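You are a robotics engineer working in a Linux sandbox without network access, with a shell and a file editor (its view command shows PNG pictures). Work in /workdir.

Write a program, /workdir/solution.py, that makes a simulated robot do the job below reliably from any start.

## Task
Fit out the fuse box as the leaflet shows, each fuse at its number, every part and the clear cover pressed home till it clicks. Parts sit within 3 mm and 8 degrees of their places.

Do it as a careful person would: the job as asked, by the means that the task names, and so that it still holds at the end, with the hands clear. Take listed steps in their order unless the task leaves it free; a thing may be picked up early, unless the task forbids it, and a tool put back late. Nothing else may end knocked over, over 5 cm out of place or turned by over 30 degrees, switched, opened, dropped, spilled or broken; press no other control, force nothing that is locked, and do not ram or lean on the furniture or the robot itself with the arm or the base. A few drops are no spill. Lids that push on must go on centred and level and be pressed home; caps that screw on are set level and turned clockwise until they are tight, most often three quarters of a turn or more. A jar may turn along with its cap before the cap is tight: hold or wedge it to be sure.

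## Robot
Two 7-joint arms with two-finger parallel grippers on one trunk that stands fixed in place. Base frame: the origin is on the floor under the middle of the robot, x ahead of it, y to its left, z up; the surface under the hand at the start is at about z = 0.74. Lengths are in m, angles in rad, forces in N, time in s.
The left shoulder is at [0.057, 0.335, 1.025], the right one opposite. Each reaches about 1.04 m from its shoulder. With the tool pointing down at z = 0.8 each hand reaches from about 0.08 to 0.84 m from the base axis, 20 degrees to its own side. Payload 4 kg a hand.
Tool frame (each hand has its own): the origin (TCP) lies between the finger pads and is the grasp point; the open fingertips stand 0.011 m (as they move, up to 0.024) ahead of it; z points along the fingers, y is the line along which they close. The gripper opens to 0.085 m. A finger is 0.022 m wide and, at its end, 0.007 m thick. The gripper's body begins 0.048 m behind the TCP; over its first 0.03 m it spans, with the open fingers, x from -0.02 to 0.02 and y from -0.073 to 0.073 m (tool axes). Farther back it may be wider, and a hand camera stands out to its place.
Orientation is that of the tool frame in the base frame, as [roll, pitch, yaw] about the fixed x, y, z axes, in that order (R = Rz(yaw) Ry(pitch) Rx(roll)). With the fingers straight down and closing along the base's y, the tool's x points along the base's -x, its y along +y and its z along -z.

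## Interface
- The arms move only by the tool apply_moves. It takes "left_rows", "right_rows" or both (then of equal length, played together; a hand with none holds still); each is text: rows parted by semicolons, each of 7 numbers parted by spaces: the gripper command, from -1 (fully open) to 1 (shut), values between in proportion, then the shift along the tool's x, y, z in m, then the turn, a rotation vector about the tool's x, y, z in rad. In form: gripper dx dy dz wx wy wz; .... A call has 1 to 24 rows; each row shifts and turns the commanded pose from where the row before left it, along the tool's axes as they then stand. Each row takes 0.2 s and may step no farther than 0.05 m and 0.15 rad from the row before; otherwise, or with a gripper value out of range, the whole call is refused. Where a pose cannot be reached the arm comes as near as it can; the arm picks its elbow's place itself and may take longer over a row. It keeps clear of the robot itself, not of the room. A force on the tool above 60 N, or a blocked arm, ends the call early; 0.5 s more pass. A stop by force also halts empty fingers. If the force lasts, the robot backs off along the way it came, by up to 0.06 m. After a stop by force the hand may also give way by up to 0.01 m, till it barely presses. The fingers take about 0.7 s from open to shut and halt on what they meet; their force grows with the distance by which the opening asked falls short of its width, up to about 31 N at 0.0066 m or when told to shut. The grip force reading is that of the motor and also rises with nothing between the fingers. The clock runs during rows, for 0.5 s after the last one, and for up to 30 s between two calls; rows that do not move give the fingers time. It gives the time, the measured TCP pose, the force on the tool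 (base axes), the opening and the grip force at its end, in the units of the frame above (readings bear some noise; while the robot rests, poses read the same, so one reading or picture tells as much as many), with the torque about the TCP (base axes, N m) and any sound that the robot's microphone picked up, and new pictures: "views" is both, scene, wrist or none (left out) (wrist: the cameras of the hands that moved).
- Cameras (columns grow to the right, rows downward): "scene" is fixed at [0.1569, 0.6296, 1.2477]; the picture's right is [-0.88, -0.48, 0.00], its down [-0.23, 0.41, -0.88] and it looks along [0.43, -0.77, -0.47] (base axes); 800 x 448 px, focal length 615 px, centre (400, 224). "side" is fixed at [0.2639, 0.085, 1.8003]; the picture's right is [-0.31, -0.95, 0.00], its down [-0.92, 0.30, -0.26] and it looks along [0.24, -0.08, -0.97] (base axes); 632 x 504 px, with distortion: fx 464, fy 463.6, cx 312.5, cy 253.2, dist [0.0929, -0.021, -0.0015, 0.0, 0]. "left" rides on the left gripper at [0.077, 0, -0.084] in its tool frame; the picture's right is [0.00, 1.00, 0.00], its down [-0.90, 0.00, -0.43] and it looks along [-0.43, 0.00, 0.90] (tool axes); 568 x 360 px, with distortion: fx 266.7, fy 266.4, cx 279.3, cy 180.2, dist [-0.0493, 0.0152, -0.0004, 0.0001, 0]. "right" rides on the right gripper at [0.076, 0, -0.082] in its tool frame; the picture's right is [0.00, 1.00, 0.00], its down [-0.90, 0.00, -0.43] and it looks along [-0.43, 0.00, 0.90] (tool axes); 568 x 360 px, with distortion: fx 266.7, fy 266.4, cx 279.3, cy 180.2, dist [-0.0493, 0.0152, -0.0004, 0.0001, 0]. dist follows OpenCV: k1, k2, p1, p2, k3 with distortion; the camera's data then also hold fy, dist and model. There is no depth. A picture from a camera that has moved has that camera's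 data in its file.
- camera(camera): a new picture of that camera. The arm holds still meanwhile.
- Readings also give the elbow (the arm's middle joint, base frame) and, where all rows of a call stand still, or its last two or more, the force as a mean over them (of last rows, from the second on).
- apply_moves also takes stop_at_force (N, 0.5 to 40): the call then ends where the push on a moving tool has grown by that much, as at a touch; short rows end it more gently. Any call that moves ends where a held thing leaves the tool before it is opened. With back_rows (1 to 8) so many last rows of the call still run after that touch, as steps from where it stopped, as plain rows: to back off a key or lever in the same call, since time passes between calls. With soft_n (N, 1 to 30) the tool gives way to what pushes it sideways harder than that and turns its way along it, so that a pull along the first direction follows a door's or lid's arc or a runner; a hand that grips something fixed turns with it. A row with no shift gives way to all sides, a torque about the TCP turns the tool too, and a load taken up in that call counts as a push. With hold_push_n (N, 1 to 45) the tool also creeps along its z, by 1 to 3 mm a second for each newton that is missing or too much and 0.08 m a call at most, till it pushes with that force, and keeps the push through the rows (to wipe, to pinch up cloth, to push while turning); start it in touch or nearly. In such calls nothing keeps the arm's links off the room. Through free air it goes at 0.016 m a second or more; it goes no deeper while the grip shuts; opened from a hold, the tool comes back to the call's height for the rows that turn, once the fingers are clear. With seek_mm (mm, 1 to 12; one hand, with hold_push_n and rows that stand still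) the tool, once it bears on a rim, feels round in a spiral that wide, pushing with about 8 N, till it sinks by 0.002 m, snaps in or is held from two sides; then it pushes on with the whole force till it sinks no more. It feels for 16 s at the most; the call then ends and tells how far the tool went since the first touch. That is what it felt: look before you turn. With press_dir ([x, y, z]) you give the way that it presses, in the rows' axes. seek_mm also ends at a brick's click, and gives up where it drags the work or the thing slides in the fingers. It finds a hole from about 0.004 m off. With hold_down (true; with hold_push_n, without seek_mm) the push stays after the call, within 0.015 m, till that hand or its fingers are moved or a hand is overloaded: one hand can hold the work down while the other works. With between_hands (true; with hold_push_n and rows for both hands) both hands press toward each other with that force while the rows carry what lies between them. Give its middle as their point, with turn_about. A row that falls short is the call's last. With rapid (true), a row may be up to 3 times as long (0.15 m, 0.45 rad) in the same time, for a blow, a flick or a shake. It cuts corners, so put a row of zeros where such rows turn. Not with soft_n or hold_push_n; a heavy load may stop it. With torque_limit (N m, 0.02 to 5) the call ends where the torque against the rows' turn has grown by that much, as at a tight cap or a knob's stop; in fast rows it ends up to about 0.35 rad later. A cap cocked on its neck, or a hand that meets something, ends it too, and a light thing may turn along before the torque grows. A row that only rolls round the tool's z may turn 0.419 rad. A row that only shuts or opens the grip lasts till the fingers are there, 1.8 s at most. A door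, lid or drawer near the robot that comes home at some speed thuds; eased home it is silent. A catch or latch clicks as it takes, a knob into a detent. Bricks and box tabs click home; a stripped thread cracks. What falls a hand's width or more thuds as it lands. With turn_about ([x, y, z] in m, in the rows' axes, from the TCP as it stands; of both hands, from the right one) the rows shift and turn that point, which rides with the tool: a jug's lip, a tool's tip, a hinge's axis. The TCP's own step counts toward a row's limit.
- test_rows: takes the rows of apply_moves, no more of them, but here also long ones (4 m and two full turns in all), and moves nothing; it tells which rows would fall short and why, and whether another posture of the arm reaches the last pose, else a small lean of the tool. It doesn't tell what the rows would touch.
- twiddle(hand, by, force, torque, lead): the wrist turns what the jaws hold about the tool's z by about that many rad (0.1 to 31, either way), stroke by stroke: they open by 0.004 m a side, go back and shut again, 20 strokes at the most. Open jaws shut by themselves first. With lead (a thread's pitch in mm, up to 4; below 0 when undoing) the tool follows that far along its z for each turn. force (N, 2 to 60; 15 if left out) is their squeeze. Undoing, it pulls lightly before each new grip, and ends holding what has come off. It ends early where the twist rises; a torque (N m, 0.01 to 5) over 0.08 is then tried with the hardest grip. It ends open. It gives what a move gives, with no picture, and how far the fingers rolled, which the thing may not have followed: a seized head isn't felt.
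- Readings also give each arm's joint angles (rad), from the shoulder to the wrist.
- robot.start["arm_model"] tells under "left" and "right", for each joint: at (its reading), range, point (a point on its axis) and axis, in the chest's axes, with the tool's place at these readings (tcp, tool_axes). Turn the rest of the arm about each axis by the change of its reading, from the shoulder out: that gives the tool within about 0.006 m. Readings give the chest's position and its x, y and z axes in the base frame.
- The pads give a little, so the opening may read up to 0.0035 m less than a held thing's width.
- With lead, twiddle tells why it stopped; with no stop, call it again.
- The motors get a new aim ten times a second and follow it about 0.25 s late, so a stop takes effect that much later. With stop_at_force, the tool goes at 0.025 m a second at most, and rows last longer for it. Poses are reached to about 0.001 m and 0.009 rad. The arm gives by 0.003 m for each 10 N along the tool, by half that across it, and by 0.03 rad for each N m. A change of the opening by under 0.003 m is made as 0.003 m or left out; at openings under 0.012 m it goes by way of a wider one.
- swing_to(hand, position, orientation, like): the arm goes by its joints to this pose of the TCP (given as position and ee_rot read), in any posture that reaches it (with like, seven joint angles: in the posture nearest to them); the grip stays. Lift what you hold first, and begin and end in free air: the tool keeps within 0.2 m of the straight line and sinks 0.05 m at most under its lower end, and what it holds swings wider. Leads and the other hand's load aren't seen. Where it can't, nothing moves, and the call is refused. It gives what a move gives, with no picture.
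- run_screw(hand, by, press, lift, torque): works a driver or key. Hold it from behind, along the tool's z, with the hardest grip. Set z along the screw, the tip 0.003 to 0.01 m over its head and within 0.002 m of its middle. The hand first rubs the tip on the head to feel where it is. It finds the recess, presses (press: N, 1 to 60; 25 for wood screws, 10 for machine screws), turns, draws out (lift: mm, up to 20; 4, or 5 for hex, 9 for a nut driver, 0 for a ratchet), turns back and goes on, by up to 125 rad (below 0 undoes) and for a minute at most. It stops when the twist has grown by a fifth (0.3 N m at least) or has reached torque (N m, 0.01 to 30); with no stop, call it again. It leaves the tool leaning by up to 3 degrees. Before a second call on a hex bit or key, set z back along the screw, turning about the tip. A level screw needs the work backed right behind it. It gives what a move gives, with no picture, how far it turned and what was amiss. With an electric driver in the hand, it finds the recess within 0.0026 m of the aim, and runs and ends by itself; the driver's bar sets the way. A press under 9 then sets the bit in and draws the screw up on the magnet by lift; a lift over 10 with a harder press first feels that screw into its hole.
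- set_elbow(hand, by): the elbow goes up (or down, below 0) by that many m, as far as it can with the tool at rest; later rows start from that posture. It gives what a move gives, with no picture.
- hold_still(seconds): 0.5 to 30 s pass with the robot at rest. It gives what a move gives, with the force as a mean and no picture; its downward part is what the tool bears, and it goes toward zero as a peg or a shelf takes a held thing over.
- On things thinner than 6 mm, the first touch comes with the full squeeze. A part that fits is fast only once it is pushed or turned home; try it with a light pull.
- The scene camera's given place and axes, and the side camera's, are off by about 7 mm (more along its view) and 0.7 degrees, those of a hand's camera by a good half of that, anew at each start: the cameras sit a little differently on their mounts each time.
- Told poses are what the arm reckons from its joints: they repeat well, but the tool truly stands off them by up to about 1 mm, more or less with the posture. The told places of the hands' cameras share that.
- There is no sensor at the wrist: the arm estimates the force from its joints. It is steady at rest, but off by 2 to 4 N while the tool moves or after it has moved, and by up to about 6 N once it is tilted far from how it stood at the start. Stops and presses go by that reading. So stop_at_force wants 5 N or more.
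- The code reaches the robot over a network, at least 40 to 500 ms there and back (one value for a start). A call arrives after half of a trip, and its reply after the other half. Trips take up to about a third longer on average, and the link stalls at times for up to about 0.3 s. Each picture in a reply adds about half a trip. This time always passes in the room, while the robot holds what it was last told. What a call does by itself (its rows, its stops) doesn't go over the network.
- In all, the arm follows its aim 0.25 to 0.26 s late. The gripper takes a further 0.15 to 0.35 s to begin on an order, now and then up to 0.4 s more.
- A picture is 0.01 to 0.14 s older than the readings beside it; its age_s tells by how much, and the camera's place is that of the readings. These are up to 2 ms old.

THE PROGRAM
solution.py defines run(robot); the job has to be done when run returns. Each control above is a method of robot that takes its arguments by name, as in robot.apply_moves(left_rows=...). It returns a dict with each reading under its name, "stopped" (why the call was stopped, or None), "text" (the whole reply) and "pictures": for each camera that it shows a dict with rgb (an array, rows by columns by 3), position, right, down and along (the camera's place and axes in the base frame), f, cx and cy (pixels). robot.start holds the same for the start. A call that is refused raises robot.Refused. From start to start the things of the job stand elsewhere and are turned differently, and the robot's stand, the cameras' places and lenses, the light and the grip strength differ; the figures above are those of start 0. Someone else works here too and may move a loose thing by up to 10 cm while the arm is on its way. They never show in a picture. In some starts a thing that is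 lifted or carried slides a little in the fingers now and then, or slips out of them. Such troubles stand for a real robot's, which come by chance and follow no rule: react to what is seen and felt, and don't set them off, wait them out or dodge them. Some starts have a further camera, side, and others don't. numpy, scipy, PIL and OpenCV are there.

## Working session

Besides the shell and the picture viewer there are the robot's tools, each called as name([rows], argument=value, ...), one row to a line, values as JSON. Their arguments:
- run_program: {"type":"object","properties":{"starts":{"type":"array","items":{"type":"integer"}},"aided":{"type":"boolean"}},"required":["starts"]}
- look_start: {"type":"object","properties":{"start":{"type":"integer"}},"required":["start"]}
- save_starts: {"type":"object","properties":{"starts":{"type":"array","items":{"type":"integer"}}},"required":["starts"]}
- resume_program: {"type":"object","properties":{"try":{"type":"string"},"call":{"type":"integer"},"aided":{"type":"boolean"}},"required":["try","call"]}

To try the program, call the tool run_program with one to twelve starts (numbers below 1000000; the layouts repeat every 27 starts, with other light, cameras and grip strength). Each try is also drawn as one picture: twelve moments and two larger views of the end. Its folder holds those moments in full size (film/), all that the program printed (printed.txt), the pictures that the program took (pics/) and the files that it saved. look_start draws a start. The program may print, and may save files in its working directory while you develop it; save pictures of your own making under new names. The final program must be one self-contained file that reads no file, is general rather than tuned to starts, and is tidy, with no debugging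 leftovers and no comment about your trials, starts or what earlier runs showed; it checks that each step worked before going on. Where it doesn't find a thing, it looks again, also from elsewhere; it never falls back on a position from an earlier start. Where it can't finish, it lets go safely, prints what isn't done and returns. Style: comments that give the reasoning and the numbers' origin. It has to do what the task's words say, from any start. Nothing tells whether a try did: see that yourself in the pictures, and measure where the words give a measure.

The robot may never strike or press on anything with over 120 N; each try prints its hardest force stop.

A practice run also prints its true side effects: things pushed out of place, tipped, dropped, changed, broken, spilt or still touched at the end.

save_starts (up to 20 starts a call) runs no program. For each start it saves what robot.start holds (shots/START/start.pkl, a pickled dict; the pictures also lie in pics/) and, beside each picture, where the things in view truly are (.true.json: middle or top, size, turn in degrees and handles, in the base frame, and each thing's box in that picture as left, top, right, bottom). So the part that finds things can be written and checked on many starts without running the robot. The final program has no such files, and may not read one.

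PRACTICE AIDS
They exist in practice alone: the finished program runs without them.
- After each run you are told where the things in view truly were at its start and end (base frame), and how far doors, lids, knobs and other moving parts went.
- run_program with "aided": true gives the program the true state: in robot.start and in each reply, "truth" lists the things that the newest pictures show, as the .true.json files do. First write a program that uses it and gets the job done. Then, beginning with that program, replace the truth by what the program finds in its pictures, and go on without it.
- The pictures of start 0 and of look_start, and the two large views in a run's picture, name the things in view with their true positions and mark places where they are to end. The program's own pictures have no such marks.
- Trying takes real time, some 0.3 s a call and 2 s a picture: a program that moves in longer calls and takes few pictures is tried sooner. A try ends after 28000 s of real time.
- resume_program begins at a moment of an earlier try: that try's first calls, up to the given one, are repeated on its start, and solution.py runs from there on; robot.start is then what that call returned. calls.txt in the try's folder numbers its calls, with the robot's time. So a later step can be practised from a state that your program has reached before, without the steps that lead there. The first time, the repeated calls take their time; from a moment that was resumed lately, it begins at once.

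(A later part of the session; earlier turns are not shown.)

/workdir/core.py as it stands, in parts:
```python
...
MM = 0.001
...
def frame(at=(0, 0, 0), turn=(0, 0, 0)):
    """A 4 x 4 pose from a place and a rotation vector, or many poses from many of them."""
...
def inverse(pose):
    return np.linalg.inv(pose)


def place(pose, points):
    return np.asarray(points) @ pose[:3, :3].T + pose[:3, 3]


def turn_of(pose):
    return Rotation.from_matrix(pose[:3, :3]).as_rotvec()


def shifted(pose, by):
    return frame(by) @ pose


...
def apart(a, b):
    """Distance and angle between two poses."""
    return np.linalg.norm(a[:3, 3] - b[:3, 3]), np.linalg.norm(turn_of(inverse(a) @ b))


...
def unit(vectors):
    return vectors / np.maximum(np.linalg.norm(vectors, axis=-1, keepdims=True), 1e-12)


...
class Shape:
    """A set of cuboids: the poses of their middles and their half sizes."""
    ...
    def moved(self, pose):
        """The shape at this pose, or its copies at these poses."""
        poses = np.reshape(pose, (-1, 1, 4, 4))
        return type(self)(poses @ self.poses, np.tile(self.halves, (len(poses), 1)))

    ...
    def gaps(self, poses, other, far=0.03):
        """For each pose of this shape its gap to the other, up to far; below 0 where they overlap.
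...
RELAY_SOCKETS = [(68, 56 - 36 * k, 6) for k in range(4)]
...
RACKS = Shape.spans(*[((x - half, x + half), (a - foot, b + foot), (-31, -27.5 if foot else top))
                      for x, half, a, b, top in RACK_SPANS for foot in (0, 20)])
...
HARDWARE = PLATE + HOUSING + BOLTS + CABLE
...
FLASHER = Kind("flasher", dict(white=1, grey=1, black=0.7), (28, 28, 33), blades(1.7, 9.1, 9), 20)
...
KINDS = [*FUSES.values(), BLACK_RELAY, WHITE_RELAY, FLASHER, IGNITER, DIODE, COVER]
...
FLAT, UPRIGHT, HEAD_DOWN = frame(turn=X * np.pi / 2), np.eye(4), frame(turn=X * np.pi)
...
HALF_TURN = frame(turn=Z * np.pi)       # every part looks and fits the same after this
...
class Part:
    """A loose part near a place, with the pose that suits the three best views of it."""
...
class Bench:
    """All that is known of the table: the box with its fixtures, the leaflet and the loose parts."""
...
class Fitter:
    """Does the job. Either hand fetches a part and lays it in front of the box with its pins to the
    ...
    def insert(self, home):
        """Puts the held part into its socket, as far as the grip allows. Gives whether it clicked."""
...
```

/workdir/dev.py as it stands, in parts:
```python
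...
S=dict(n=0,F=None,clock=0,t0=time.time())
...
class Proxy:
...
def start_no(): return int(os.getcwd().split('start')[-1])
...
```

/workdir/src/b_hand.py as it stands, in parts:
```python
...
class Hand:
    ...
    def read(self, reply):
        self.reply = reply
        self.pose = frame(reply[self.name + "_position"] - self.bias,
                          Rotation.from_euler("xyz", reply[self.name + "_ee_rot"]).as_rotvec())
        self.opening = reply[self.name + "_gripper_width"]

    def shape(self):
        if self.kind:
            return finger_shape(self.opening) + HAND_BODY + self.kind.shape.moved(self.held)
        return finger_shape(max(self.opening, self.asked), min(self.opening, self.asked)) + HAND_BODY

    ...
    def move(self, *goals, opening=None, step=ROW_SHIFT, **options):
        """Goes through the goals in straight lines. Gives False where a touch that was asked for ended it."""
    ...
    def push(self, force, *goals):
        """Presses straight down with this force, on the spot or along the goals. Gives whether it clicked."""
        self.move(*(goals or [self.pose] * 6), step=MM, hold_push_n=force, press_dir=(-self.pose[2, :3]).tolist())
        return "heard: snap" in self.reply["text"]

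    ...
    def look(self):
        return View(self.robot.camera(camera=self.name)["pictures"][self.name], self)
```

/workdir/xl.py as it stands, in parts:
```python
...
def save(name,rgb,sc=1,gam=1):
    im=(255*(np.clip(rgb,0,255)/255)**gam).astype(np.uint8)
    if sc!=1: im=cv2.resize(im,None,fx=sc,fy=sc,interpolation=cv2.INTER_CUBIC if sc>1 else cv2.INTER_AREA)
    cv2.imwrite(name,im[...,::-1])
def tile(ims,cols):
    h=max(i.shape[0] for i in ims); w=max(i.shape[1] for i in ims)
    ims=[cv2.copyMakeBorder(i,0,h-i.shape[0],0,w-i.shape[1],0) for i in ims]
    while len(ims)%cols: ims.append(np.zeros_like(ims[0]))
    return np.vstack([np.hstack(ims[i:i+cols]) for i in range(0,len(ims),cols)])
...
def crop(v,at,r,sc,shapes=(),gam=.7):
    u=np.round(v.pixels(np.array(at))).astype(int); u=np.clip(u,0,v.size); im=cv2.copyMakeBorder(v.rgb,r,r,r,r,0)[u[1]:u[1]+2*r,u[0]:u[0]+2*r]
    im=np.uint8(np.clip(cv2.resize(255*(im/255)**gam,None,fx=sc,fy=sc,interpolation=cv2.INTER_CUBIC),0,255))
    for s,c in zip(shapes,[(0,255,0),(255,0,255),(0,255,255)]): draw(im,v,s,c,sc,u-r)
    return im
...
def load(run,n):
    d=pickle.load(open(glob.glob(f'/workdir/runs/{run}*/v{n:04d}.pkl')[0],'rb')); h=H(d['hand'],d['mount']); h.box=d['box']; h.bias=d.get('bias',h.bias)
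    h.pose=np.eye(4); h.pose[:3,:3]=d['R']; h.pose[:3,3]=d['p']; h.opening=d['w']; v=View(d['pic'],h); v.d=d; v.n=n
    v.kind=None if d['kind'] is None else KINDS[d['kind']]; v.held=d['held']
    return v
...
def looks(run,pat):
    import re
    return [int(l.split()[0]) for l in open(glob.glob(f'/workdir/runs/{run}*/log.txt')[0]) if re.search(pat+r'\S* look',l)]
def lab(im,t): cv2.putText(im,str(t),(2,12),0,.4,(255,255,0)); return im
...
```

```bash
cd /workdir; cat > tmp/k1.py <<'E'
import sys; sys.path.insert(0,'/workdir')
from xl import *
ims=[]
for run,ns in (('027_start2',(139,144,147,154,161,182,190)),):
    for n in ns:
        v=load(run,n); P=v.tool@v.held
        ims.append(lab(crop(v,P[:3,3],55,4),n))
save('tmp/a.png',tile(ims,4))
E
python tmp/k1.py; grep -n "insert" runs/027_start5/log.txt | head -24 | cut -c1-200
```

```text
114:131 210s insert/first_reached r 22 [488.3  73.7 848. ] w22.2 F [-1. -2. -2.] foot [-108.7   55.    44.2]  [ 0.3  0.7 -0.3  1.6  2.7 -0.5  1.4]
115:132 insert look truth-model [-0.5  0.2  0.4] black relay yaw -90.0 tilt 0 | model yaw 180 tilt 0
116:134 212s insert r 4 [663.9  74.8 837.2] w22.2 F [ 2. -2. -3.] foot [66.6 56.7 33.5]  
117:135 214s insert r 3 [664.5  73.3 814.9] w22.2 F [ 0. -0.  1.] foot [67.3 54.9 11.1]  
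118:136 214s insert r 1 [664.2  74.9 816.5] w22.2 F [0. 0. 1.] foot [67.  56.5 12.7]  
119:137 insert look truth-model [-0.2 -1.  -0. ] black relay yaw -90.0 tilt 0 | model yaw 180 tilt 0
120:138 217s insert/push r 6 14 [665.7  74.  810.1] w22.2 F [-4. -5. 13.] foot [68.7 55.9  6.4]  
121:139 220s insert/push r 11 14 [665.6  74.  810. ] w22.2 F [-4. -5. 13.] foot [68.6 55.9  6.3]  
122:140 insert look truth-model [ 0.2 -0.3  0.3] black relay yaw -90.0 tilt 1 | model yaw -180 tilt 1
123:141 222s insert r 1 [663.1  75.1 818.3] w22.2 F [-0. -0. -2.] foot [65.8 56.8 14.5]  
124:142 223s insert r 1 [663.9  75.5 814.5] w22.2 F [-1. -1. -1.] foot [66.5 57.2 10.7]  
125:143 225s insert r 1 [663.8  76.7 815. ] w22.2 F [ 0. -3.  0.] foot [66.7 58.5 11.3]  
126:144 insert look truth-model [ 0.1 -0.9  0.4] black relay yaw -90.0 tilt 0 | model yaw 180 tilt 0
127:145 227s insert/push r 6 14 [664.7  75.2 809.7] w22.2 F [-3. -4. 13.] foot [67.7 57.2  6.1]  
128:146 230s insert/push r 11 14 [665.5  75.  806.2] w22.2 F [-1. -4. 12.] foot [68.5 57.   2.6] heard: snap  
160:178 288s insert/first_reached r 22 [487.5  38.2 848.3] w22.2 F [-2. -2. -2.] foot [-109.5   19.5   44.8]  [ 0.1  0.8 -0.5  1.7 -0.3  0.5 -1.8]
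161:179 insert look truth-model [-0.6 -0.3  1.8] white relay yaw -90.0 tilt 0 | model yaw 180 tilt 0
162:181 290s insert r 4 [665.1  38.7 836.5] w22.2 F [ 1. -2. -1.] foot [67.9 20.3 33. ]  
163:182 292s insert r 3 [664.7  38.1 815. ] w22.2 F [-2. -3. -2.] foot [67.5 19.7 11.5]  
164:183 292s insert r 1 [663.2  38.6 815.6] w22.2 F [-0. -3. -3.] foot [66.  20.2 12.1]  
165:184 insert look truth-model [-0.2 -0.6  1.5] white relay yaw -90.0 tilt 0 | model yaw 180 tilt 0
166:185 295s insert/push r 6 14 [664.5  38.2 808. ] w22.2 F [-2. -4. 14.] foot [67.4 20.2  4.7]  
167:186 298s insert/push r 11 14 [665.   38.3 807.1] w22.2 F [-4. -4. 14.] foot [67.9 20.3  3.8]  
168:187 300s insert/push r 6 24 [665.4  38.1 803.6] w22.2 F [-6. -8. 24.] foot [68.4 20.2  0.3] heard: snap  
```

View /workdir/tmp/a.png

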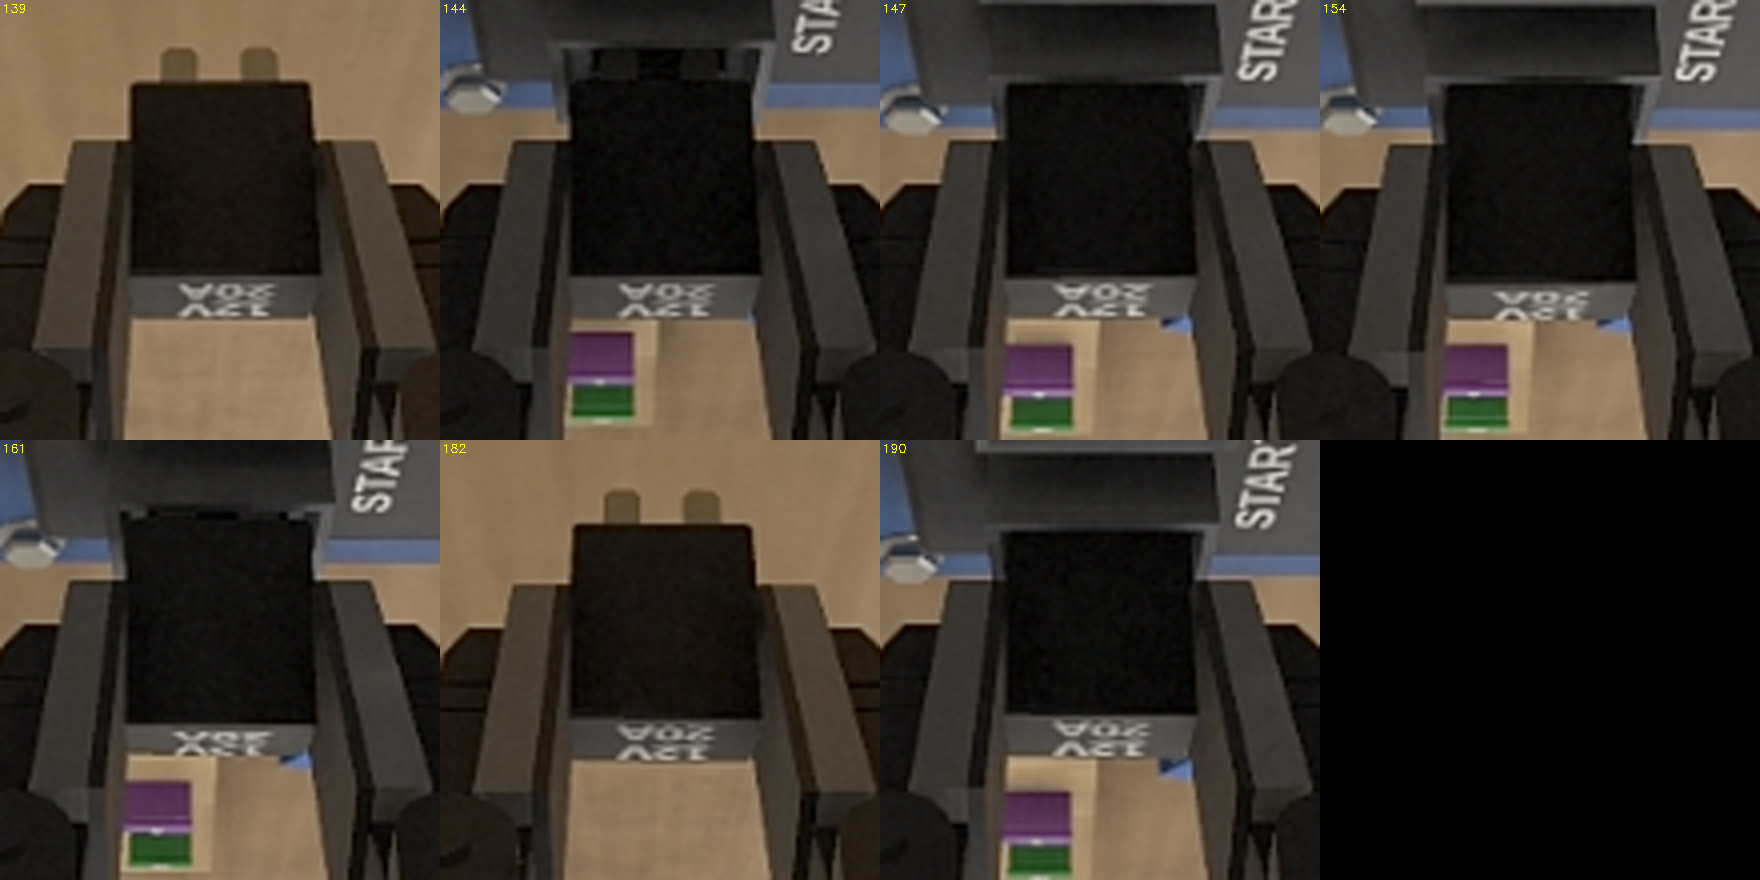

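```bash
cd /workdir; cat > tmp/k2.py <<'E'
import sys; sys.path.insert(0,'/workdir')
from xl import *
v=load('027_start2',147); T=v.d['truth']; print(type(T), T if not isinstance(T,dict) else T.keys())
for s in range(1,9):
    run=f'027_start{s}'; ns=looks(run,'insert'); out={}
    for n in ns:
        v=load(run,n); T=v.d['truth']; T=T['things'] if isinstance(T,dict) else T
        for t in T:
            if 'box' in t['name'] or 'socket' in t['name'] or 'slot' in t['name']: out[t['name']]=t['centre']
    print(s,v.hand.box[:3,3]*1e3,turn_of(v.hand.box)*1e3,{k:(np.array(c)*1e3-v.hand.box[:3,3]*1e3).round(1).tolist() for k,c in out.items()})
E
python tmp/k2.py | cut -c1-2500
```

```text
<class 'list'> [{'name': 'green thirty amp fuse', 'centre': [0.678, 0.3, 0.757], 'size': [0.006, 0.02, 0.02], 'yaw': -90.0, 'tilt': 0, 'foot_top_z': [0.748, 0.767]}, {'name': 'blue fifteen amp fuse', 'centre': [0.63, 0.266, 0.743], 'size': [0.006, 0.02, 0.02], 'yaw': 148.0, 'tilt': 88, 'foot_top_z': [0.74, 0.746]}, {'name': 'red ten amp fuse', 'centre': [0.739, 0.142, 0.743], 'size': [0.006, 0.02, 0.02], 'yaw': 103.0, 'tilt': 88, 'foot_top_z': [0.74, 0.746]}, {'name': 'orange five amp fuse', 'centre': [0.366, 0.303, 0.743], 'size': [0.006, 0.02, 0.02], 'yaw': 1.0, 'tilt': 88, 'foot_top_z': [0.74, 0.746]}, {'name': 'yellow twenty amp fuse', 'centre': [0.386, 0.171, 0.743], 'size': [0.006, 0.02, 0.02], 'yaw': -116.0, 'tilt': 88, 'foot_top_z': [0.74, 0.746]}, {'name': 'red ten amp fuse', 'centre': [0.734, 0.197, 0.743], 'size': [0.006, 0.02, 0.02], 'yaw': 35.0, 'tilt': 88, 'foot_top_z': [0.74, 0.746]}, {'name': 'purple three amp fuse', 'centre': [0.678, 0.26, 0.757], 'size': [0.006, 0.02, 0.02], 'yaw': -90.0, 'tilt': 0, 'foot_top_z': [0.748, 0.767]}, {'name': 'blue fifteen amp fuse', 'centre':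 [0.699, 0.376, 0.745], 'size': [0.006, 0.02, 0.02], 'yaw': 7.0, 'tilt': 88, 'foot_top_z': [0.739, 0.751]}, {'name': 'black relay', 'centre': [0.666, 0.088, 0.786], 'size': [0.015, 0.023, 0.033], 'yaw': -90.0, 'tilt': 1, 'foot_top_z': [0.769, 0.803]}, {'name': 'white relay', 'centre': [0.808, -0.253, 0.747], 'size': [0.015, 0.023, 0.033], 'yaw': -35.0, 'tilt': 90, 'foot_top_z': [0.74, 0.755]}, {'name': 'white relay', 'centre': [0.494, -0.401, 0.747], 'size': [0.015, 0.023, 0.033], 'yaw': 156.0, 'tilt': 90, 'foot_top_z': [0.74, 0.755]}, {'name': 'black relay', 'centre': [0.482, -0.2, 0.747], 'size': [0.015, 0.023, 0.033], 'yaw': 161.0, 'tilt': 90, 'foot_top_z': [0.74, 0.755]}, {'name': 'round flasher', 'centre': [0.718, -0.534, 0.754], 'size': [0.029, 0.029, 0.042], 'yaw': -58.0, 'tilt': 91, 'foot_top_z': [0.735, 0.774]}, {'name': 'brown diode', 'centre': [0.761, -0.201, 0.745], 'size': [0.011, 0.018, 0.024], 'yaw': -95.0, 'tilt': 90, 'foot_top_z': [0.74, 0.751]}, {'name': 'blue igniter', 'centre': [0.457, -0.133, 0.752], 'size': [0.024, 0.054, 0.047], 'yaw': 78.0, 'tilt': 90, 'foot_top_z': [0.74, 0.764]}, {'name': 'clear fuse cover', 'centre': [0.761, 0.303, 0.753], 'size': [0.135, 0.031, 0.027], 'yaw': -87.0, 'tilt': 0, 'foot_top_z': [0.74, 0.767]}]
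1 [547.2 -18.7 770.1] [-0.29 -0.41 -3.14] {}
2 [597.85  32.55 770.75] [-0.44  0.33 -6.45] {}
3 [ 546.96 -117.95  770.6 ] [-0.27  0.09 -4.63] {}
4 [546.05  32.65 770.29] [-0.54  0.46 -2.22] {}
5 [597.1   32.54 770.54] [-0.15  0.16 -2.27] {}
6 [547.13 -17.96 770.52] [-0.54  0.19 -5.19] {}
7 [547.69  82.28 770.82] [-0.35 -0.15 -1.52] {}
8 [ 546.03 -118.76  770.99] [-0.78  0.57 -0.04] {}
```

```bash
cd /workdir; awk '$1>=605 && $1<=634' runs/027_start1/log.txt | cut -c1-170; sed -n '143,145p' runs/027_start2/calls.txt | cut -c1-200; ls runs/027_start2 | grep -v pkl
```

```text
605 779s pick/grip r 1 [358.2  52.5 761.4] w18.4 F [-2. -2.  1.]   
606 780s pick/rise r 1 [357.8  53.1 805.5] w18.4 F [-0. -2. -1.]   
607 pick look truth-model [ 0.2 -0.1  0.9] brown diode yaw 152.0 tilt 90 | model yaw 0 tilt 90
609 785s insert/first_reached r 22 [ 438.2 -132.9  843.4] w18.4 F [-0. -1. -1.] foot [-108.7  -98.3   45.3]  [-0.3  0.6 -0.5  2.   2.7 -0.5  1.8]
610 insert look truth-model [-0.2 -0.4  0.6] brown diode yaw -90.0 tilt 1 | model yaw 180 tilt 0
612 786s insert r 3 [ 546.2 -133.4  831.4] w18.4 F [-0. -2. -1.] foot [ -0.5 -98.4  33.2]  
613 788s insert r 3 [ 546.3 -133.   810.3] w18.4 F [-0. -2. -0.] foot [ -0.6 -98.   12.1]  
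614 788s insert r 1 [ 546.1 -133.4  809.6] w18.4 F [-0. -2. -0.] foot [ -0.8 -98.4  11.4]  
615 insert look truth-model [-0.1  0.1  0.4] brown diode yaw -90.0 tilt 1 | model yaw 180 tilt 0
616 790s insert/push r 6 14 [ 547.1 -132.3  804.2] w18.4 F [-2. -3. 14.] foot [  0.5 -97.3   6. ]  
617 793s insert/push r 11 14 [ 547.2 -132.2  804.1] w18.4 F [-2. -3. 13.] foot [  0.6 -97.3   5.9]  
618 insert look truth-model [-0.4 -0.   1. ] brown diode yaw -90.0 tilt 1 | model yaw 180 tilt 0
619 794s insert r 1 [ 543.8 -134.2  814.7] w18.4 F [-1. -1. -1.] foot [ -3.1 -99.2  16.6]  
620 794s insert r 1 [ 545.7 -130.6  810.4] w18.4 F [-1. -2. -0.] foot [ -1.1 -95.5  12.3]  
621 795s insert r 1 [ 545.5 -132.   809.2] w18.4 F [-1. -2. -0.] foot [ -1.3 -96.9  11.1]  
622 insert look truth-model [ 0.4 -0.4  0.8] brown diode yaw -90.0 tilt 1 | model yaw -180 tilt 0
623 797s insert/push r 6 14 [ 547.2 -132.3  804. ] w18.4 F [-2. -2. 13.] foot [  0.5 -97.3   5.8]  
624 800s insert/push r 11 14 [ 547.3 -132.1  803.9] w18.4 F [-4. -3. 14.] foot [  0.6 -97.2   5.7]  
625 insert look truth-model [-0.5 -0.1  0.2] brown diode yaw -90.0 tilt 0 | model yaw -180 tilt 1
626 801s insert r 1 [ 544.5 -131.8  815.8] w18.4 F [-0. -2. -1.] foot [ -2.6 -96.8  17.6]  
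627 802s insert r 1 [ 545.8 -133.9  809.5] w18.4 F [ 0. -1. -0.] foot [ -1.1 -98.9  11.4]  
628 802s insert r 1 [ 545.4 -134.8  809.4] w18.4 F [ 0. -1. -1.] foot [ -1.3 -99.8  11.3]  
629 insert look truth-model [-0.6 -0.5  0.6] brown diode yaw -90.0 tilt 1 | model yaw 180 tilt 0
630 804s insert/push r 6 14 [ 545.7 -134.6  806.3] w18.4 F [-4. -3. 14.] foot [ -1.  -99.4   8.3]  
631 807s insert/push r 11 14 [ 546.9 -133.7  805.1] w18.4 F [-1. -1. 13.] foot [  0.3 -98.7   7. ]  
632 insert look truth-model [-0.2  0.4  0.9] brown diode yaw -90.0 tilt 4 | model yaw 180 tilt 1
633 808s insert r 1 [ 544.3 -135.8  814.9] w18.4 F [-1. -1. -2.] foot [  -2.8 -100.8   16.7]  
634 809s insert r 4 [ 436.2 -133.1  842.6] w18.4 F [ 0. -1.  0.] foot [-110.4  -98.4   44.5]  
143 207.9 s camera
144 209.8 s apply_moves
145 212.6 s apply_moves
calls.txt
film
film.png
log.txt
pics
printed.txt
solution.py
```

```bash
cd /workdir; cat > tmp/k1.py <<'E'
import sys; sys.path.insert(0,'/workdir')
from xl import *
ims=[]
run='027_start1'
ns=[n for n in looks(run,'insert') if 605<n<634]
for n in ns[:8]:
    v=load(run,n); P=v.tool@v.held
    ims.append(lab(crop(v,P[:3,3],50,4,gam=.6),n))
save('tmp/a.png',tile(ims,4))
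E
python tmp/k1.py
```

```text
(no output)
```

View /workdir/tmp/a.png

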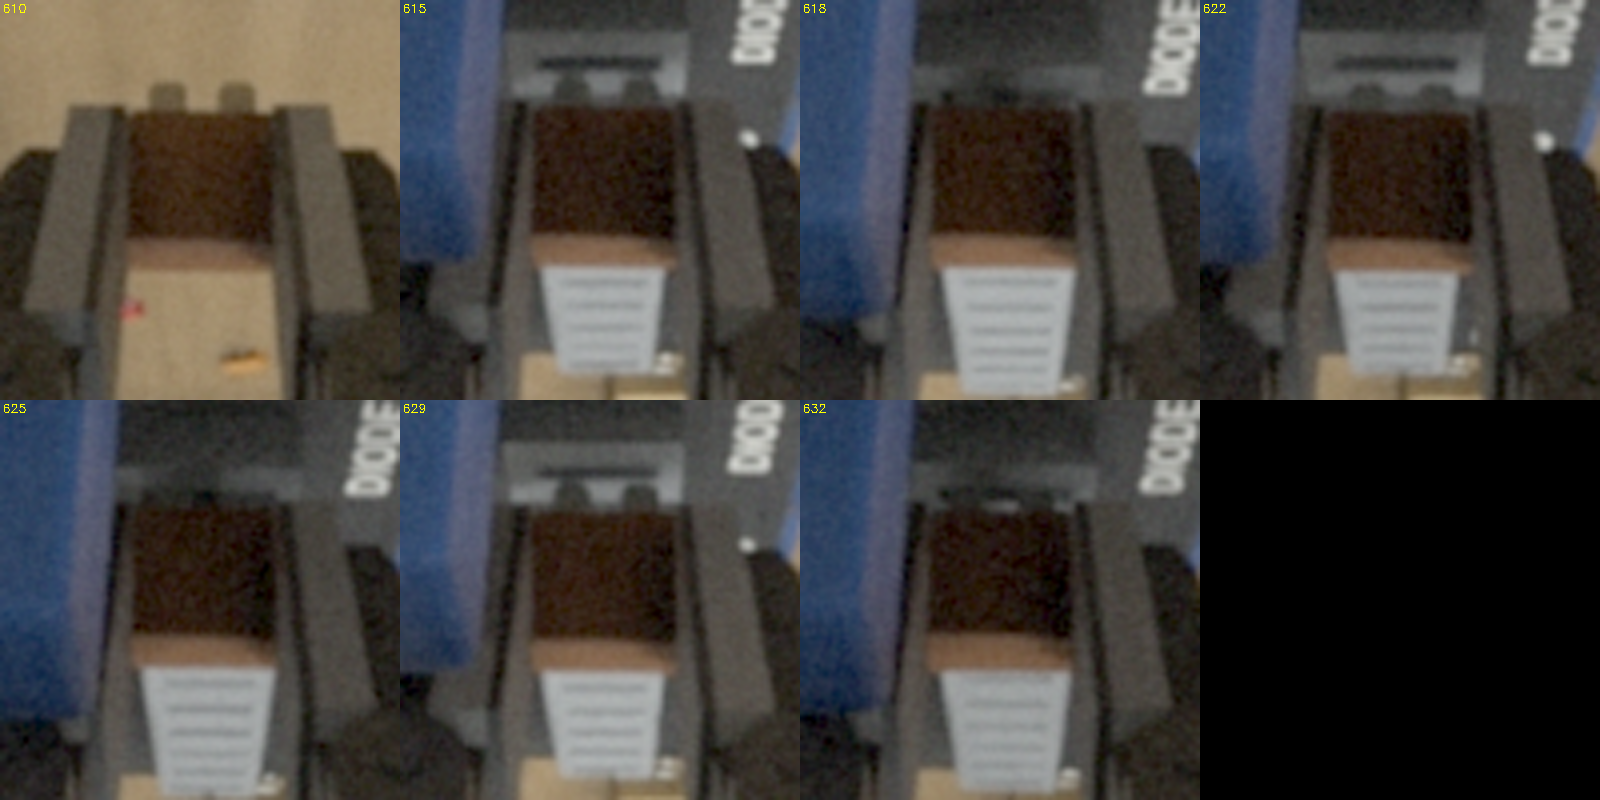

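```bash
cd /workdir; cat >> dev.py <<'E'
def resumed(robot,run,n):
    """A Fitter in the state that the try had at its picture n."""
    import glob
    F=Fitter(Proxy(robot)); S['n']=n
    fs=[f for f in sorted(glob.glob(f'/workdir/runs/{run}/v*.pkl')) if int(f[-8:-4])<=n]
    for h in F.hands:
        for f in fs[::-1]:
            d=pickle.load(open(f,'rb'))
            if d['hand']==h.name: h.mount=d['mount'].copy(); h.bias=d['bias']; h.read(h.reply); h.asked=h.opening; break
    d=pickle.load(open(fs[-1],'rb')); B=F.bench=Bench(d['box']); B.seated=[(KINDS[k],p) for k,p in d['seated']]; B.leaflet=Shape(*d['leaflet'])
    for k,pose in d['loose']:
        p=Part.__new__(Part); p.kind=KINDS[k]; p.pose=pose; p.inspected=False; p.views=[]; p.quality=.8; p.area=1e-4; p.score=1e-4
        p.rest=UPRIGHT if abs(pose[2,2])>.9 else FLAT if abs(pose[2,1])>.9 or p.kind is FLASHER else None
        p.crowded=p.kind.shape.gaps(p.pose,(RACKS+HARDWARE).moved(B.box))[0]<3*MM; B.loose.append(p)
    if d['kind'] is not None:
        h=getattr(F,d['hand']); h.kind=KINDS[d['kind']]; h.held=d['held']; h.asked=0
    return F
E
cat > solution.py <<'E'
import sys; sys.path.insert(0,'/workdir')
import dev
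from dev import *
def run(robot):
    s=start_no(); run,n={2:('027_start2',144),7:('027_start7',141),6:('027_start6',136)}[s]
    F=resumed(robot,run,n); h=F.right
    def insert():
        for f in (8,14,18,22,26,30):
            if h.push(f): break
    insert()
    builtins.print(open('log.txt').read()[-1000:])
E
grep -m6 "insert look\|insert/push" runs/027_start7/log.txt | cut -c1-150;  grep -m6 "insert look\|insert/push" runs/027_start6/log.txt | cut -c1-150; sed -n '140,146p' runs/027_start2/calls.txt; grep -c . runs/027_start2/calls.txt
```

```text
136 insert look truth-model [-0.6 -0.8 -1.9] black relay yaw -90.0 tilt 1 | model yaw 180 tilt 0
141 insert look truth-model [-0.1 -0.4 -1.4] black relay yaw -90.0 tilt 1 | model yaw 180 tilt 0
142 234s insert/push r 6 14 [616.5 123.9 812.5] w22.7 F [-3. -2. 14.] foot [69.  55.9  7.8]  
143 237s insert/push r 11 14 [616.4 124.  812.3] w22.4 F [-3. -2. 13.] foot [68.8 56.   7.6]  
144 insert look truth-model [-0.6 -0.1 -1.2] black relay yaw -90.0 tilt 1 | model yaw -180 tilt 0
148 insert look truth-model [-0.  -0.3 -1.7] black relay yaw -90.0 tilt 1 | model yaw 180 tilt 0
131 insert look truth-model [ 0.4  0.1 -0.7] black relay yaw -90.0 tilt 0 | model yaw 180 tilt 0
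136 insert look truth-model [ 0.   0.2 -0.8] black relay yaw -91.0 tilt 1 | model yaw 179 tilt 0
137 236s insert/push r 6 14 [615.8  23.6 811.5] w22.4 F [-1. -4. 13.] foot [68.6 56.3  7.9]  
138 239s insert/push r 11 14 [615.5  23.6 811.2] w22.4 F [-1. -4. 13.] foot [68.4 56.3  7.6]  
139 insert look truth-model [ 0.3  0.1 -0.9] black relay yaw -90.0 tilt 1 | model yaw 180 tilt 1
143 insert look truth-model [ 0.7 -0.1 -1.1] black relay yaw -90.0 tilt 0 | model yaw 180 tilt 0
140 205.8 s apply_moves
141 207.1 s apply_moves
142 207.9 s apply_moves
143 207.9 s camera
144 209.8 s apply_moves
145 212.6 s apply_moves
146 212.7 s camera
1484
```

resume_program(try="027_start2", call=143)

```text
start 2: the program ran to its end; ended at 214 s after 4 calls; force stops 0; side effects: fb relay0 is still touched; picture: runs/028_start2/film.png
truly, at the start (base frame, m): green thirty amp fuse middle [0.678, 0.3, 0.757], turned -90.0 degrees; blue fifteen amp fuse middle [0.63, 0.266, 0.743], turned 148.0 degrees; red ten amp fuse middle [0.739, 0.142, 0.743], turned 103.0 degrees; orange five amp fuse middle [0.366, 0.303, 0.743], turned 1.0 degrees; yellow twenty amp fuse middle [0.386, 0.171, 0.743], turned -116.0 degrees; red ten amp fuse middle [0.734, 0.197, 0.743], turned 35.0 degrees; purple three amp fuse middle [0.678, 0.26, 0.757], turned -90.0 degrees; blue fifteen amp fuse middle [0.699, 0.376, 0.745], turned 7.0 degrees; black relay middle [0.741, 0.025, 0.747], turned -113.0 degrees; white relay middle [0.808, -0.253, 0.747], turned -35.0 degrees; white relay middle [0.494, -0.401, 0.747], turned 156.0 degrees; black relay middle [0.482, -0.2, 0.747], turned 161.0 degrees; round flasher middle [0.718, -0.534, 0.754], turned -58.0 degrees; brown diode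 middle [0.761, -0.201, 0.745], turned -95.0 degrees; blue igniter middle [0.457, -0.133, 0.752], turned 78.0 degrees; clear fuse cover middle [0.761, 0.303, 0.753], turned -87.0 degrees
truly, at the end (base frame, m): green thirty amp fuse middle [0.678, 0.3, 0.757], turned -90.0 degrees; blue fifteen amp fuse middle [0.63, 0.266, 0.743], turned 148.0 degrees; red ten amp fuse middle [0.739, 0.142, 0.743], turned 103.0 degrees; orange five amp fuse middle [0.366, 0.303, 0.743], turned 1.0 degrees; yellow twenty amp fuse middle [0.386, 0.171, 0.743], turned -116.0 degrees; red ten amp fuse middle [0.734, 0.197, 0.743], turned 35.0 degrees; purple three amp fuse middle [0.678, 0.26, 0.757], turned -90.0 degrees; blue fifteen amp fuse middle [0.699, 0.376, 0.745], turned 7.0 degrees; black relay middle [0.665, 0.088, 0.782], turned -90.0 degrees; white relay middle [0.808, -0.253, 0.747], turned -35.0 degrees; white relay middle [0.494, -0.401, 0.747], turned 156.0 degrees; black relay middle [0.482, -0.2, 0.747], turned 161.0 degrees; round flasher middle [0.718, -0.534, 0.754], turned -58.0 degrees; brown diode middle [0.761, -0.201, 0.745], turned -95.0 degrees; blue igniter middle [0.457, -0.133, 0.752], turned 78.0 degrees; clear fuse cover middle [0.761, 0.303, 0.753], turned -87.0 degrees
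145 208s push r 6 8 [665.1  75.1 811.4] w22.4 F [-1. -2.  8.]   
146 210s push r 6 14 [665.7  74.7 810.3] w22.4 F [-2. -3. 13.]   
147 212s push r 6 18 [665.9  74.7 809.4] w22.4 F [-5. -4. 18.]   
148 214s push r 6 22 [666.   74.6 806.2] w22.4 F [-6. -6. 22.]  heard: snap
```

resume_program(try="027_start7", call=140)

```text
start 7: the program ran to its end; ended at 244 s after 6 calls; force stops 0; side effects: fb relay3 is still touched; picture: runs/029_start7/film.png
truly, at the start (base frame, m): green thirty amp fuse middle [0.583, 0.326, 0.743], turned -86.0 degrees; blue fifteen amp fuse middle [0.314, 0.279, 0.743], turned -109.0 degrees; red ten amp fuse middle [0.473, 0.159, 0.743], turned -137.0 degrees; orange five amp fuse middle [0.377, 0.452, 0.743], turned 24.0 degrees; yellow twenty amp fuse middle [0.414, 0.285, 0.743], turned -48.0 degrees; red ten amp fuse middle [0.43, 0.244, 0.743], turned 175.0 degrees; purple three amp fuse middle [0.628, 0.31, 0.757], turned -90.0 degrees; blue fifteen amp fuse middle [0.591, 0.384, 0.743], turned -154.0 degrees; black relay middle [0.703, -0.34, 0.747], turned 180.0 degrees; white relay middle [0.471, -0.358, 0.747], turned -157.0 degrees; white relay middle [0.661, -0.434, 0.747], turned -101.0 degrees; black relay middle [0.417, -0.048, 0.747], turned 171.0 degrees; round flasher middle [0.791, -0.188, 0.754], turned -135.0 degrees; brown diode middle [0.483, -0.009, 0.745], turned 73.0 degrees; blue igniter middle [0.57, -0.337, 0.756], turned -26.0 degrees; clear fuse cover middle [0.702, 0.346, 0.753], turned 73.0 degrees
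truly, at the end (base frame, m): green thirty amp fuse middle [0.583, 0.326, 0.743], turned -86.0 degrees; blue fifteen amp fuse middle [0.314, 0.279, 0.743], turned -109.0 degrees; red ten amp fuse middle [0.473, 0.159, 0.743], turned -137.0 degrees; orange five amp fuse middle [0.377, 0.452, 0.743], turned 24.0 degrees; yellow twenty amp fuse middle [0.414, 0.285, 0.743], turned -48.0 degrees; red ten amp fuse middle [0.43, 0.244, 0.743], turned 175.0 degrees; purple three amp fuse middle [0.628, 0.31, 0.757], turned -90.0 degrees; blue fifteen amp fuse middle [0.591, 0.384, 0.743], turned -154.0 degrees; black relay middle [0.703, -0.34, 0.747], turned 180.0 degrees; white relay middle [0.471, -0.358, 0.747], turned -157.0 degrees; white relay middle [0.661, -0.434, 0.747], turned -101.0 degrees; black relay middle [0.615, 0.139, 0.785], turned -90.0 degrees; round flasher middle [0.791, -0.188, 0.754], turned -135.0 degrees; brown diode middle [0.483, -0.009, 0.745], turned 73.0 degrees; blue igniter middle [0.57, -0.337, 0.756], turned -26.0 degrees; clear fuse cover middle [0.702, 0.346, 0.753], turned 73.0 degrees
142 234s push r 6 8 [616.1 124.1 813.6] w22.7 F [-2. -1.  8.]   
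143 236s push r 6 14 [616.2 124.  812.6] w22.7 F [-3. -2. 14.]   
144 238s push r 6 18 [616.2 124.1 812.4] w22.4 F [-5. -4. 18.]   
145 240s push r 6 22 [616.1 124.2 811.9] w22.4 F [-7. -6. 23.]   
146 242s push r 6 26 [615.7 125.5 811.1] w22.7 F [-8. -5. 26.]   
147 244s push r 6 30 [615.7 126.7 806.3] w22.7 F [-6. -4. 26.]
```

```bash
cd /workdir; cat > solution.py <<'E'
import sys; sys.path.insert(0,'/workdir')
import dev
from dev import *
def run(robot):
    s=start_no(); run,n={2:('027_start2',144),7:('027_start7',141),6:('027_start6',136)}[s]
    F=resumed(robot,run,n); h=F.right; kind=h.kind
    home=F.bench.box@frame(np.array(RELAY_SOCKETS[0])*MM+Z*(-4.4*MM+kind.height/2))
    tool=min((p@inverse(h.held) for p in (home,home@HALF_TURN)),key=lambda t:apart(t,h.pose)[1])
    out=unit((tool[:3,3]-h.shoulder)*(1,1,0)); res=[]
    def foot(): return place(inverse(F.bench.box)@h.pose@h.held,-Z*kind.height/2)*1e3
    def insert(k,off):
        aim=shifted(tool,np.array([*off,0])*MM+Z*(kind.pin_length+2.5*MM))
        h.move(aim,step=.01); h.move(aim); line=f'k {k} off {off} from {foot()} '
        for f in (8,14,18,22,26):
            d=unit(-Z-k*out*(f>8))
            h.move(*[h.pose]*6,step=MM,hold_push_n=f,press_dir=(d@h.pose[:3,:3]).tolist())
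            c='snap' in h.reply['text']
            line+=f"\n   {f} {foot()} {np.round(h.reply['right_wrist_force'])} {'snap' if c else ''}"
            if c or foot()[2]<4: break
        h.move(shifted(aim,Z*.012),step=.003); h.look()
        res.append(line)
    for k,off in ((.3,(-1.2,-.8)),(.5,(-1.2,-.8)),(.3,(-2.2,-.8)),(0,(-2.5,-1.5)),(.3,(0,0))): insert(k,off)
    builtins.print('\n'.join(res))
E
echo
```

```text
(no output)
```

resume_program(try="027_start7", call=140, aided=true)

```text
start 7: the program ran to its end; ended at 295 s after 41 calls; force stops 0; side effects: fb relay3 is still touched; picture: runs/030_start7/film.png
truly, at the start (base frame, m): green thirty amp fuse middle [0.583, 0.326, 0.743], turned -86.0 degrees; blue fifteen amp fuse middle [0.314, 0.279, 0.743], turned -109.0 degrees; red ten amp fuse middle [0.473, 0.159, 0.743], turned -137.0 degrees; orange five amp fuse middle [0.377, 0.452, 0.743], turned 24.0 degrees; yellow twenty amp fuse middle [0.414, 0.285, 0.743], turned -48.0 degrees; red ten amp fuse middle [0.43, 0.244, 0.743], turned 175.0 degrees; purple three amp fuse middle [0.628, 0.31, 0.757], turned -90.0 degrees; blue fifteen amp fuse middle [0.591, 0.384, 0.743], turned -154.0 degrees; black relay middle [0.703, -0.34, 0.747], turned 180.0 degrees; white relay middle [0.471, -0.358, 0.747], turned -157.0 degrees; white relay middle [0.661, -0.434, 0.747], turned -101.0 degrees; black relay middle [0.417, -0.048, 0.747], turned 171.0 degrees; round flasher middle [0.791, -0.188, 0.754], turned -135.0 degrees; brown diode middle [0.483, -0.009, 0.745], turned 73.0 degrees; blue igniter middle [0.57, -0.337, 0.756], turned -26.0 degrees; clear fuse cover middle [0.702, 0.346, 0.753], turned 73.0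 degrees
truly, at the end (base frame, m): green thirty amp fuse middle [0.583, 0.326, 0.743], turned -86.0 degrees; blue fifteen amp fuse middle [0.314, 0.279, 0.743], turned -109.0 degrees; red ten amp fuse middle [0.473, 0.159, 0.743], turned -137.0 degrees; orange five amp fuse middle [0.377, 0.452, 0.743], turned 24.0 degrees; yellow twenty amp fuse middle [0.414, 0.285, 0.743], turned -48.0 degrees; red ten amp fuse middle [0.43, 0.244, 0.743], turned 175.0 degrees; purple three amp fuse middle [0.628, 0.31, 0.757], turned -90.0 degrees; blue fifteen amp fuse middle [0.591, 0.384, 0.743], turned -154.0 degrees; black relay middle [0.703, -0.34, 0.747], turned 180.0 degrees; white relay middle [0.471, -0.358, 0.747], turned -157.0 degrees; white relay middle [0.661, -0.434, 0.747], turned -101.0 degrees; black relay middle [0.614, 0.137, 0.782], turned -90.0 degrees; round flasher middle [0.791, -0.188, 0.754], turned -135.0 degrees; brown diode middle [0.483, -0.009, 0.745], turned 73.0 degrees; blue igniter middle [0.57, -0.337, 0.756], turned -26.0 degrees; clear fuse cover middle [0.702, 0.346, 0.753], turned 73.0 degrees
k 0.3 off (-1.2, -0.8) from [67.  56.  11.5] 
   8 [67.5 55.8  8.8] [-0.  0.  8.] 
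   14 [67.7 55.8  7.2] [ 1.  2. 13.] 
   18 [67.6 55.8  3.5] [ 2.  2. 14.] snap
k 0.5 off (-1.2, -0.8) from [65.9 54.5 11.9] 
   8 [67.  54.7  9.7] [-1.  2.  7.] 
   14 [66.7 54.5  8.2] [ 1.  3. 13.] 
   18 [66.9 54.7  7.6] [ 4.  4. 18.] 
   22 [67.  54.7  7.5] [ 4.  5. 21.] 
   26 [67.1 54.7  7.5] [ 4.  6. 25.] 
k 0.3 off (-2.2, -0.8) from [62.4 50.2 11.5] 
   8 [62.4 49.9 11.1] [5. 2. 8.] 
   14 [62.5 49.9 10.9] [ 4.  1. 13.] 
   18 [62.8 49.9 10.6] [ 5.  1. 17.] 
   22 [63.1 50.  10.4] [ 5.  1. 21.] 
   26 [63.5 50.  10.1] [ 6.  1. 25.] 
k 0 off (-2.5, -1.5) from [63.6 55.7  9.3] 
   8 [63.6 55.8  9.3] [ 2. -4.  8.] 
   14 [63.6 56.8  9.3] [ 0. -4. 13.] 
   18 [63.9 57.1  9.1] [-1. -6. 18.] 
   22 [64.4 57.8  8.7] [-0. -6. 21.] 
   26 [64.9 58.9  7.9] [-1. -6. 26.] 
k 0.3 off (0, 0) from [66.6 55.1  7.6] 
   8 [67.2 56.5  5.6] [-1.  2.  8.] 
   14 [67.3 56.2  5. ] [-0.  2. 14.] 
   18 [67.9 56.2  0.9] [ 2.  4. 14.] snap
```

```bash
cd /workdir; grep -h "truth-model" runs/027_start4/log.txt | awk '{print}' | sed 's/truth-model//; s/look//' | awk '!/insert/ || !s[$2 $(NF-9) $(NF-10) int($1/12)]++' | cut -c1-120 | head -50; awk '$1>=128 && $1<=160 || /^##/ && $2>=128 && $2<=160' runs/027_start4/log.txt | cut -c1-200
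```

```text
139 pick   [ 0.4 -0.6  0.1] black relay yaw 70.0 tilt 90 | model yaw -1 tilt 90
168 pick   [-0.2  0.4  0.3] black relay yaw 178.0 tilt 90 | model yaw 0 tilt 90
171 insert   [ 0.6 -0.3 -0.5] black relay yaw -89.0 tilt 1 | model yaw 180 tilt 0
181 insert   [ 0.6 -0.8  0.2] black relay yaw -90.0 tilt 1 | model yaw -180 tilt 1
192 insert   [ 0.5 -1.5 -0. ] black relay yaw -90.0 tilt 2 | model yaw -180 tilt 0
247 pick   [-0.1 -0.5  0. ] white relay yaw 114.0 tilt 90 | model yaw -1 tilt 89
297 pick   [ 1.1 -1.6  0.1] white relay yaw -125.0 tilt 90 | model yaw -0 tilt 90
300 insert   [ 0.4 -0.2  0.4] white relay yaw -90.0 tilt 0 | model yaw 180 tilt 0
313 insert   [ 1.3 -1.5  1.8] white relay yaw -90.0 tilt 1 | model yaw 180 tilt 0
1810 pick   [1.1 0.2 0.9] black relay yaw -32.0 tilt 90 | model yaw -1 tilt 90
1813 insert   [ 1.  -0.3 -0.4] black relay yaw 89.0 tilt 0 | model yaw 180 tilt 0
2027 pick   [ 1.5 -0.4  0.3] blue igniter yaw 146.0 tilt 90 | model yaw -0 tilt 90
2030 insert   [ 0.9 -0.2  0.5] blue igniter yaw -90.0 tilt 1 | model yaw 180 tilt 0
2069 pick   [-0.2  1.6  1.3] brown diode yaw 120.0 tilt 90 | model yaw 0 tilt 90
2072 insert   [ 0.4  0.1 -0.7] brown diode yaw -90.0 tilt 0 | model yaw -180 tilt 0
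2077 insert   [ 0.2 -0.2 -0.7] brown diode yaw -90.0 tilt 1 | model yaw 180 tilt 0
2225 pick   [ 1.3 -0.2  0.1] blue fifteen amp fuse yaw 80.0 tilt 88 | model yaw 1 tilt 90
2228 insert   [ 0.2 -0.1  0.1] blue fifteen amp fuse yaw -91.0 tilt 3 | model yaw 180 tilt 0
2235 insert   [ 0.6 -0.5  0.5] blue fifteen amp fuse yaw -91.0 tilt 3 | model yaw 180 tilt 0
2267 pick   [1.2 0.1 0.4] red ten amp fuse yaw 87.0 tilt 88 | model yaw 0 tilt 90
2270 insert   [ 0.1 -0.2  0. ] red ten amp fuse yaw -91.0 tilt 2 | model yaw 180 tilt 0
2316 pick   [ 0.7  0.  -0.7] orange five amp fuse yaw 89.0 tilt 88 | model yaw -1 tilt 90
2319 insert   [-0.4 -0.2 -0.8] orange five amp fuse yaw -90.0 tilt 2 | model yaw 180 tilt 0
2361 pick   [0.4 0.5 0.1] yellow twenty amp fuse yaw 94.0 tilt 89 | model yaw 2 tilt 90
2365 insert   [ 0.8 -0.4  0.2] yellow twenty amp fuse yaw -90.0 tilt 2 | model yaw -180 tilt 0
2414 pick   [ 1.4 -0.6 -0.8] red ten amp fuse yaw -82.0 tilt 88 | model yaw 4 tilt 90
2418 insert   [ 0.1 -0.3  0.7] red ten amp fuse yaw 90.0 tilt 2 | model yaw 180 tilt 0
2511 pick   [ 0.4  0.4 -0.9] purple three amp fuse yaw 86.0 tilt 88 | model yaw -0 tilt 90
2514 insert   [ 0.5 -1.1  0.4] purple three amp fuse yaw -90.0 tilt 1 | model yaw 180 tilt 0
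2636 pick   [ 0.9 -0.9  0.1] blue fifteen amp fuse yaw 91.0 tilt 88 | model yaw -0 tilt 90
2639 insert   [ 1.2 -0.4  1. ] blue fifteen amp fuse yaw -90.0 tilt 2 | model yaw -180 tilt 0
2644 insert   [ 1.  -1.1  0.4] blue fifteen amp fuse yaw -90.0 tilt 2 | model yaw 180 tilt 0
129 196s inspect r 11 [396.3  48.4 830.3] w30.4 F [ 2. -1. -1.]   
130 inspect look 
132 204s pick/approach/first_reached r 23 [396.1  -4.7 787.8] w34.4 F [-1. -1. -1.]   [-0.5  1.3 -0.9  2.2  1.2 -0.2  0.5]
133 205s pick/approach r 1 [396.4  -4.4 789. ] w34.4 F [-1. -0. -2.]   
134 pick/approach look 
135 206s pick r 2 [396.7  43.1 766.6] w34.4 F [-0. -1. -1.]   
136 209s pick r 8 6 [396.7  42.7 760.8] w34.4 F [-0. -1. -1.]  in row 8 (right hand): the force on the tool changed by as much as was asked; the  
137 210s pick/grip r 1 [396.6  42.8 761.3] w22.4 F [-1. -1. -0.]   
138 211s pick/rise r 1 [396.2  42.8 805. ] w22.4 F [-2. -0. -3.]   
139 pick look truth-model [ 0.4 -0.6  0.1] black relay yaw 70.0 tilt 90 | model yaw -1 tilt 90
141 215s insert/first_reached r 22 [414.6  58.3 826.7] w0.0 F [-1. -1. -1.] foot [-126.9   51.6   31.5] in row 11 (right hand): the held thing left the tool; the commanded pose is now th [-0.2  1.  -0
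## 141 t=215 cpu=42 real=402 black relay: it slipped out of the fingers
142 216s recover/rise r 1 [414.2  58.2 866.5] w0.0 F [ 0.  1. -1.]   
144 222s fetch/approach/first_reached r 23 [ 738.2 -140.2  818.7] w34.0 F [ 1.  0. -2.]   [ 0.5  1.3  1.   0.5 -0.9  1.5 -3.1]
145 224s fetch/approach r 1 [ 737.8 -141.6  820.3] w34.0 F [ 1.  1. -1.]   
146 fetch/approach look 
147 225s fetch r 1 [ 737.4 -142.2  777.9] w34.0 F [ 3.  2. -2.]   
148 227s fetch r 1 7 [ 736.5 -141.   765.2] w34.0 F [ 3.  1. -2.]   
149 228s fetch/grip r 1 [ 736.6 -141.2  764.9] w22.4 F [ 3.  1. -2.]   
150 229s fetch/rise r 1 [ 735.6 -140.6  809.2] w22.4 F [ 2.  1. -2.]   
151 fetch/lay_down/first_reached/can_follow no: right hand would fall short: row 3, 4, 5, 6, 7, 8, 9, 10, 11, 12, 13 (row 3: joint 7 at its end (1 is at the s
153 235s fetch/lay_down/first_reached r 24 [491.6   5.7 830.2] w22.4 F [ 3. -1. -1.]   [ 0.9  0.8  0.4  1.4 -0.3  1.  -0.1]
154 238s fetch/lay_down/first_reached r 10 [396.4  63.1 794.9] w22.4 F [ 2. -1. -1.]   [ 0.9  0.8  0.1  1.6 -0.1  0.8  0.8]
155 239s fetch/lay_down r 1 [396.5  63.3 772.6] w22.4 F [2. 1. 0.]   
156 241s fetch/lay_down r 3 5 [396.6  63.  765.2] w22.4 F [ 3.  2. -1.]  in row 3 (right hand): the force on the tool changed by as much as was asked; the  
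157 242s fetch/lay_down/let_go r 1 [396.3  62.9 765.2] w30.4 F [ 2.  2. -2.]   
158 243s fetch/lay_down/let_go/rise r 2 [396.   62.5 820.4] w30.4 F [ 4.  0. -1.]   
159 fetch/lay_down look 
```

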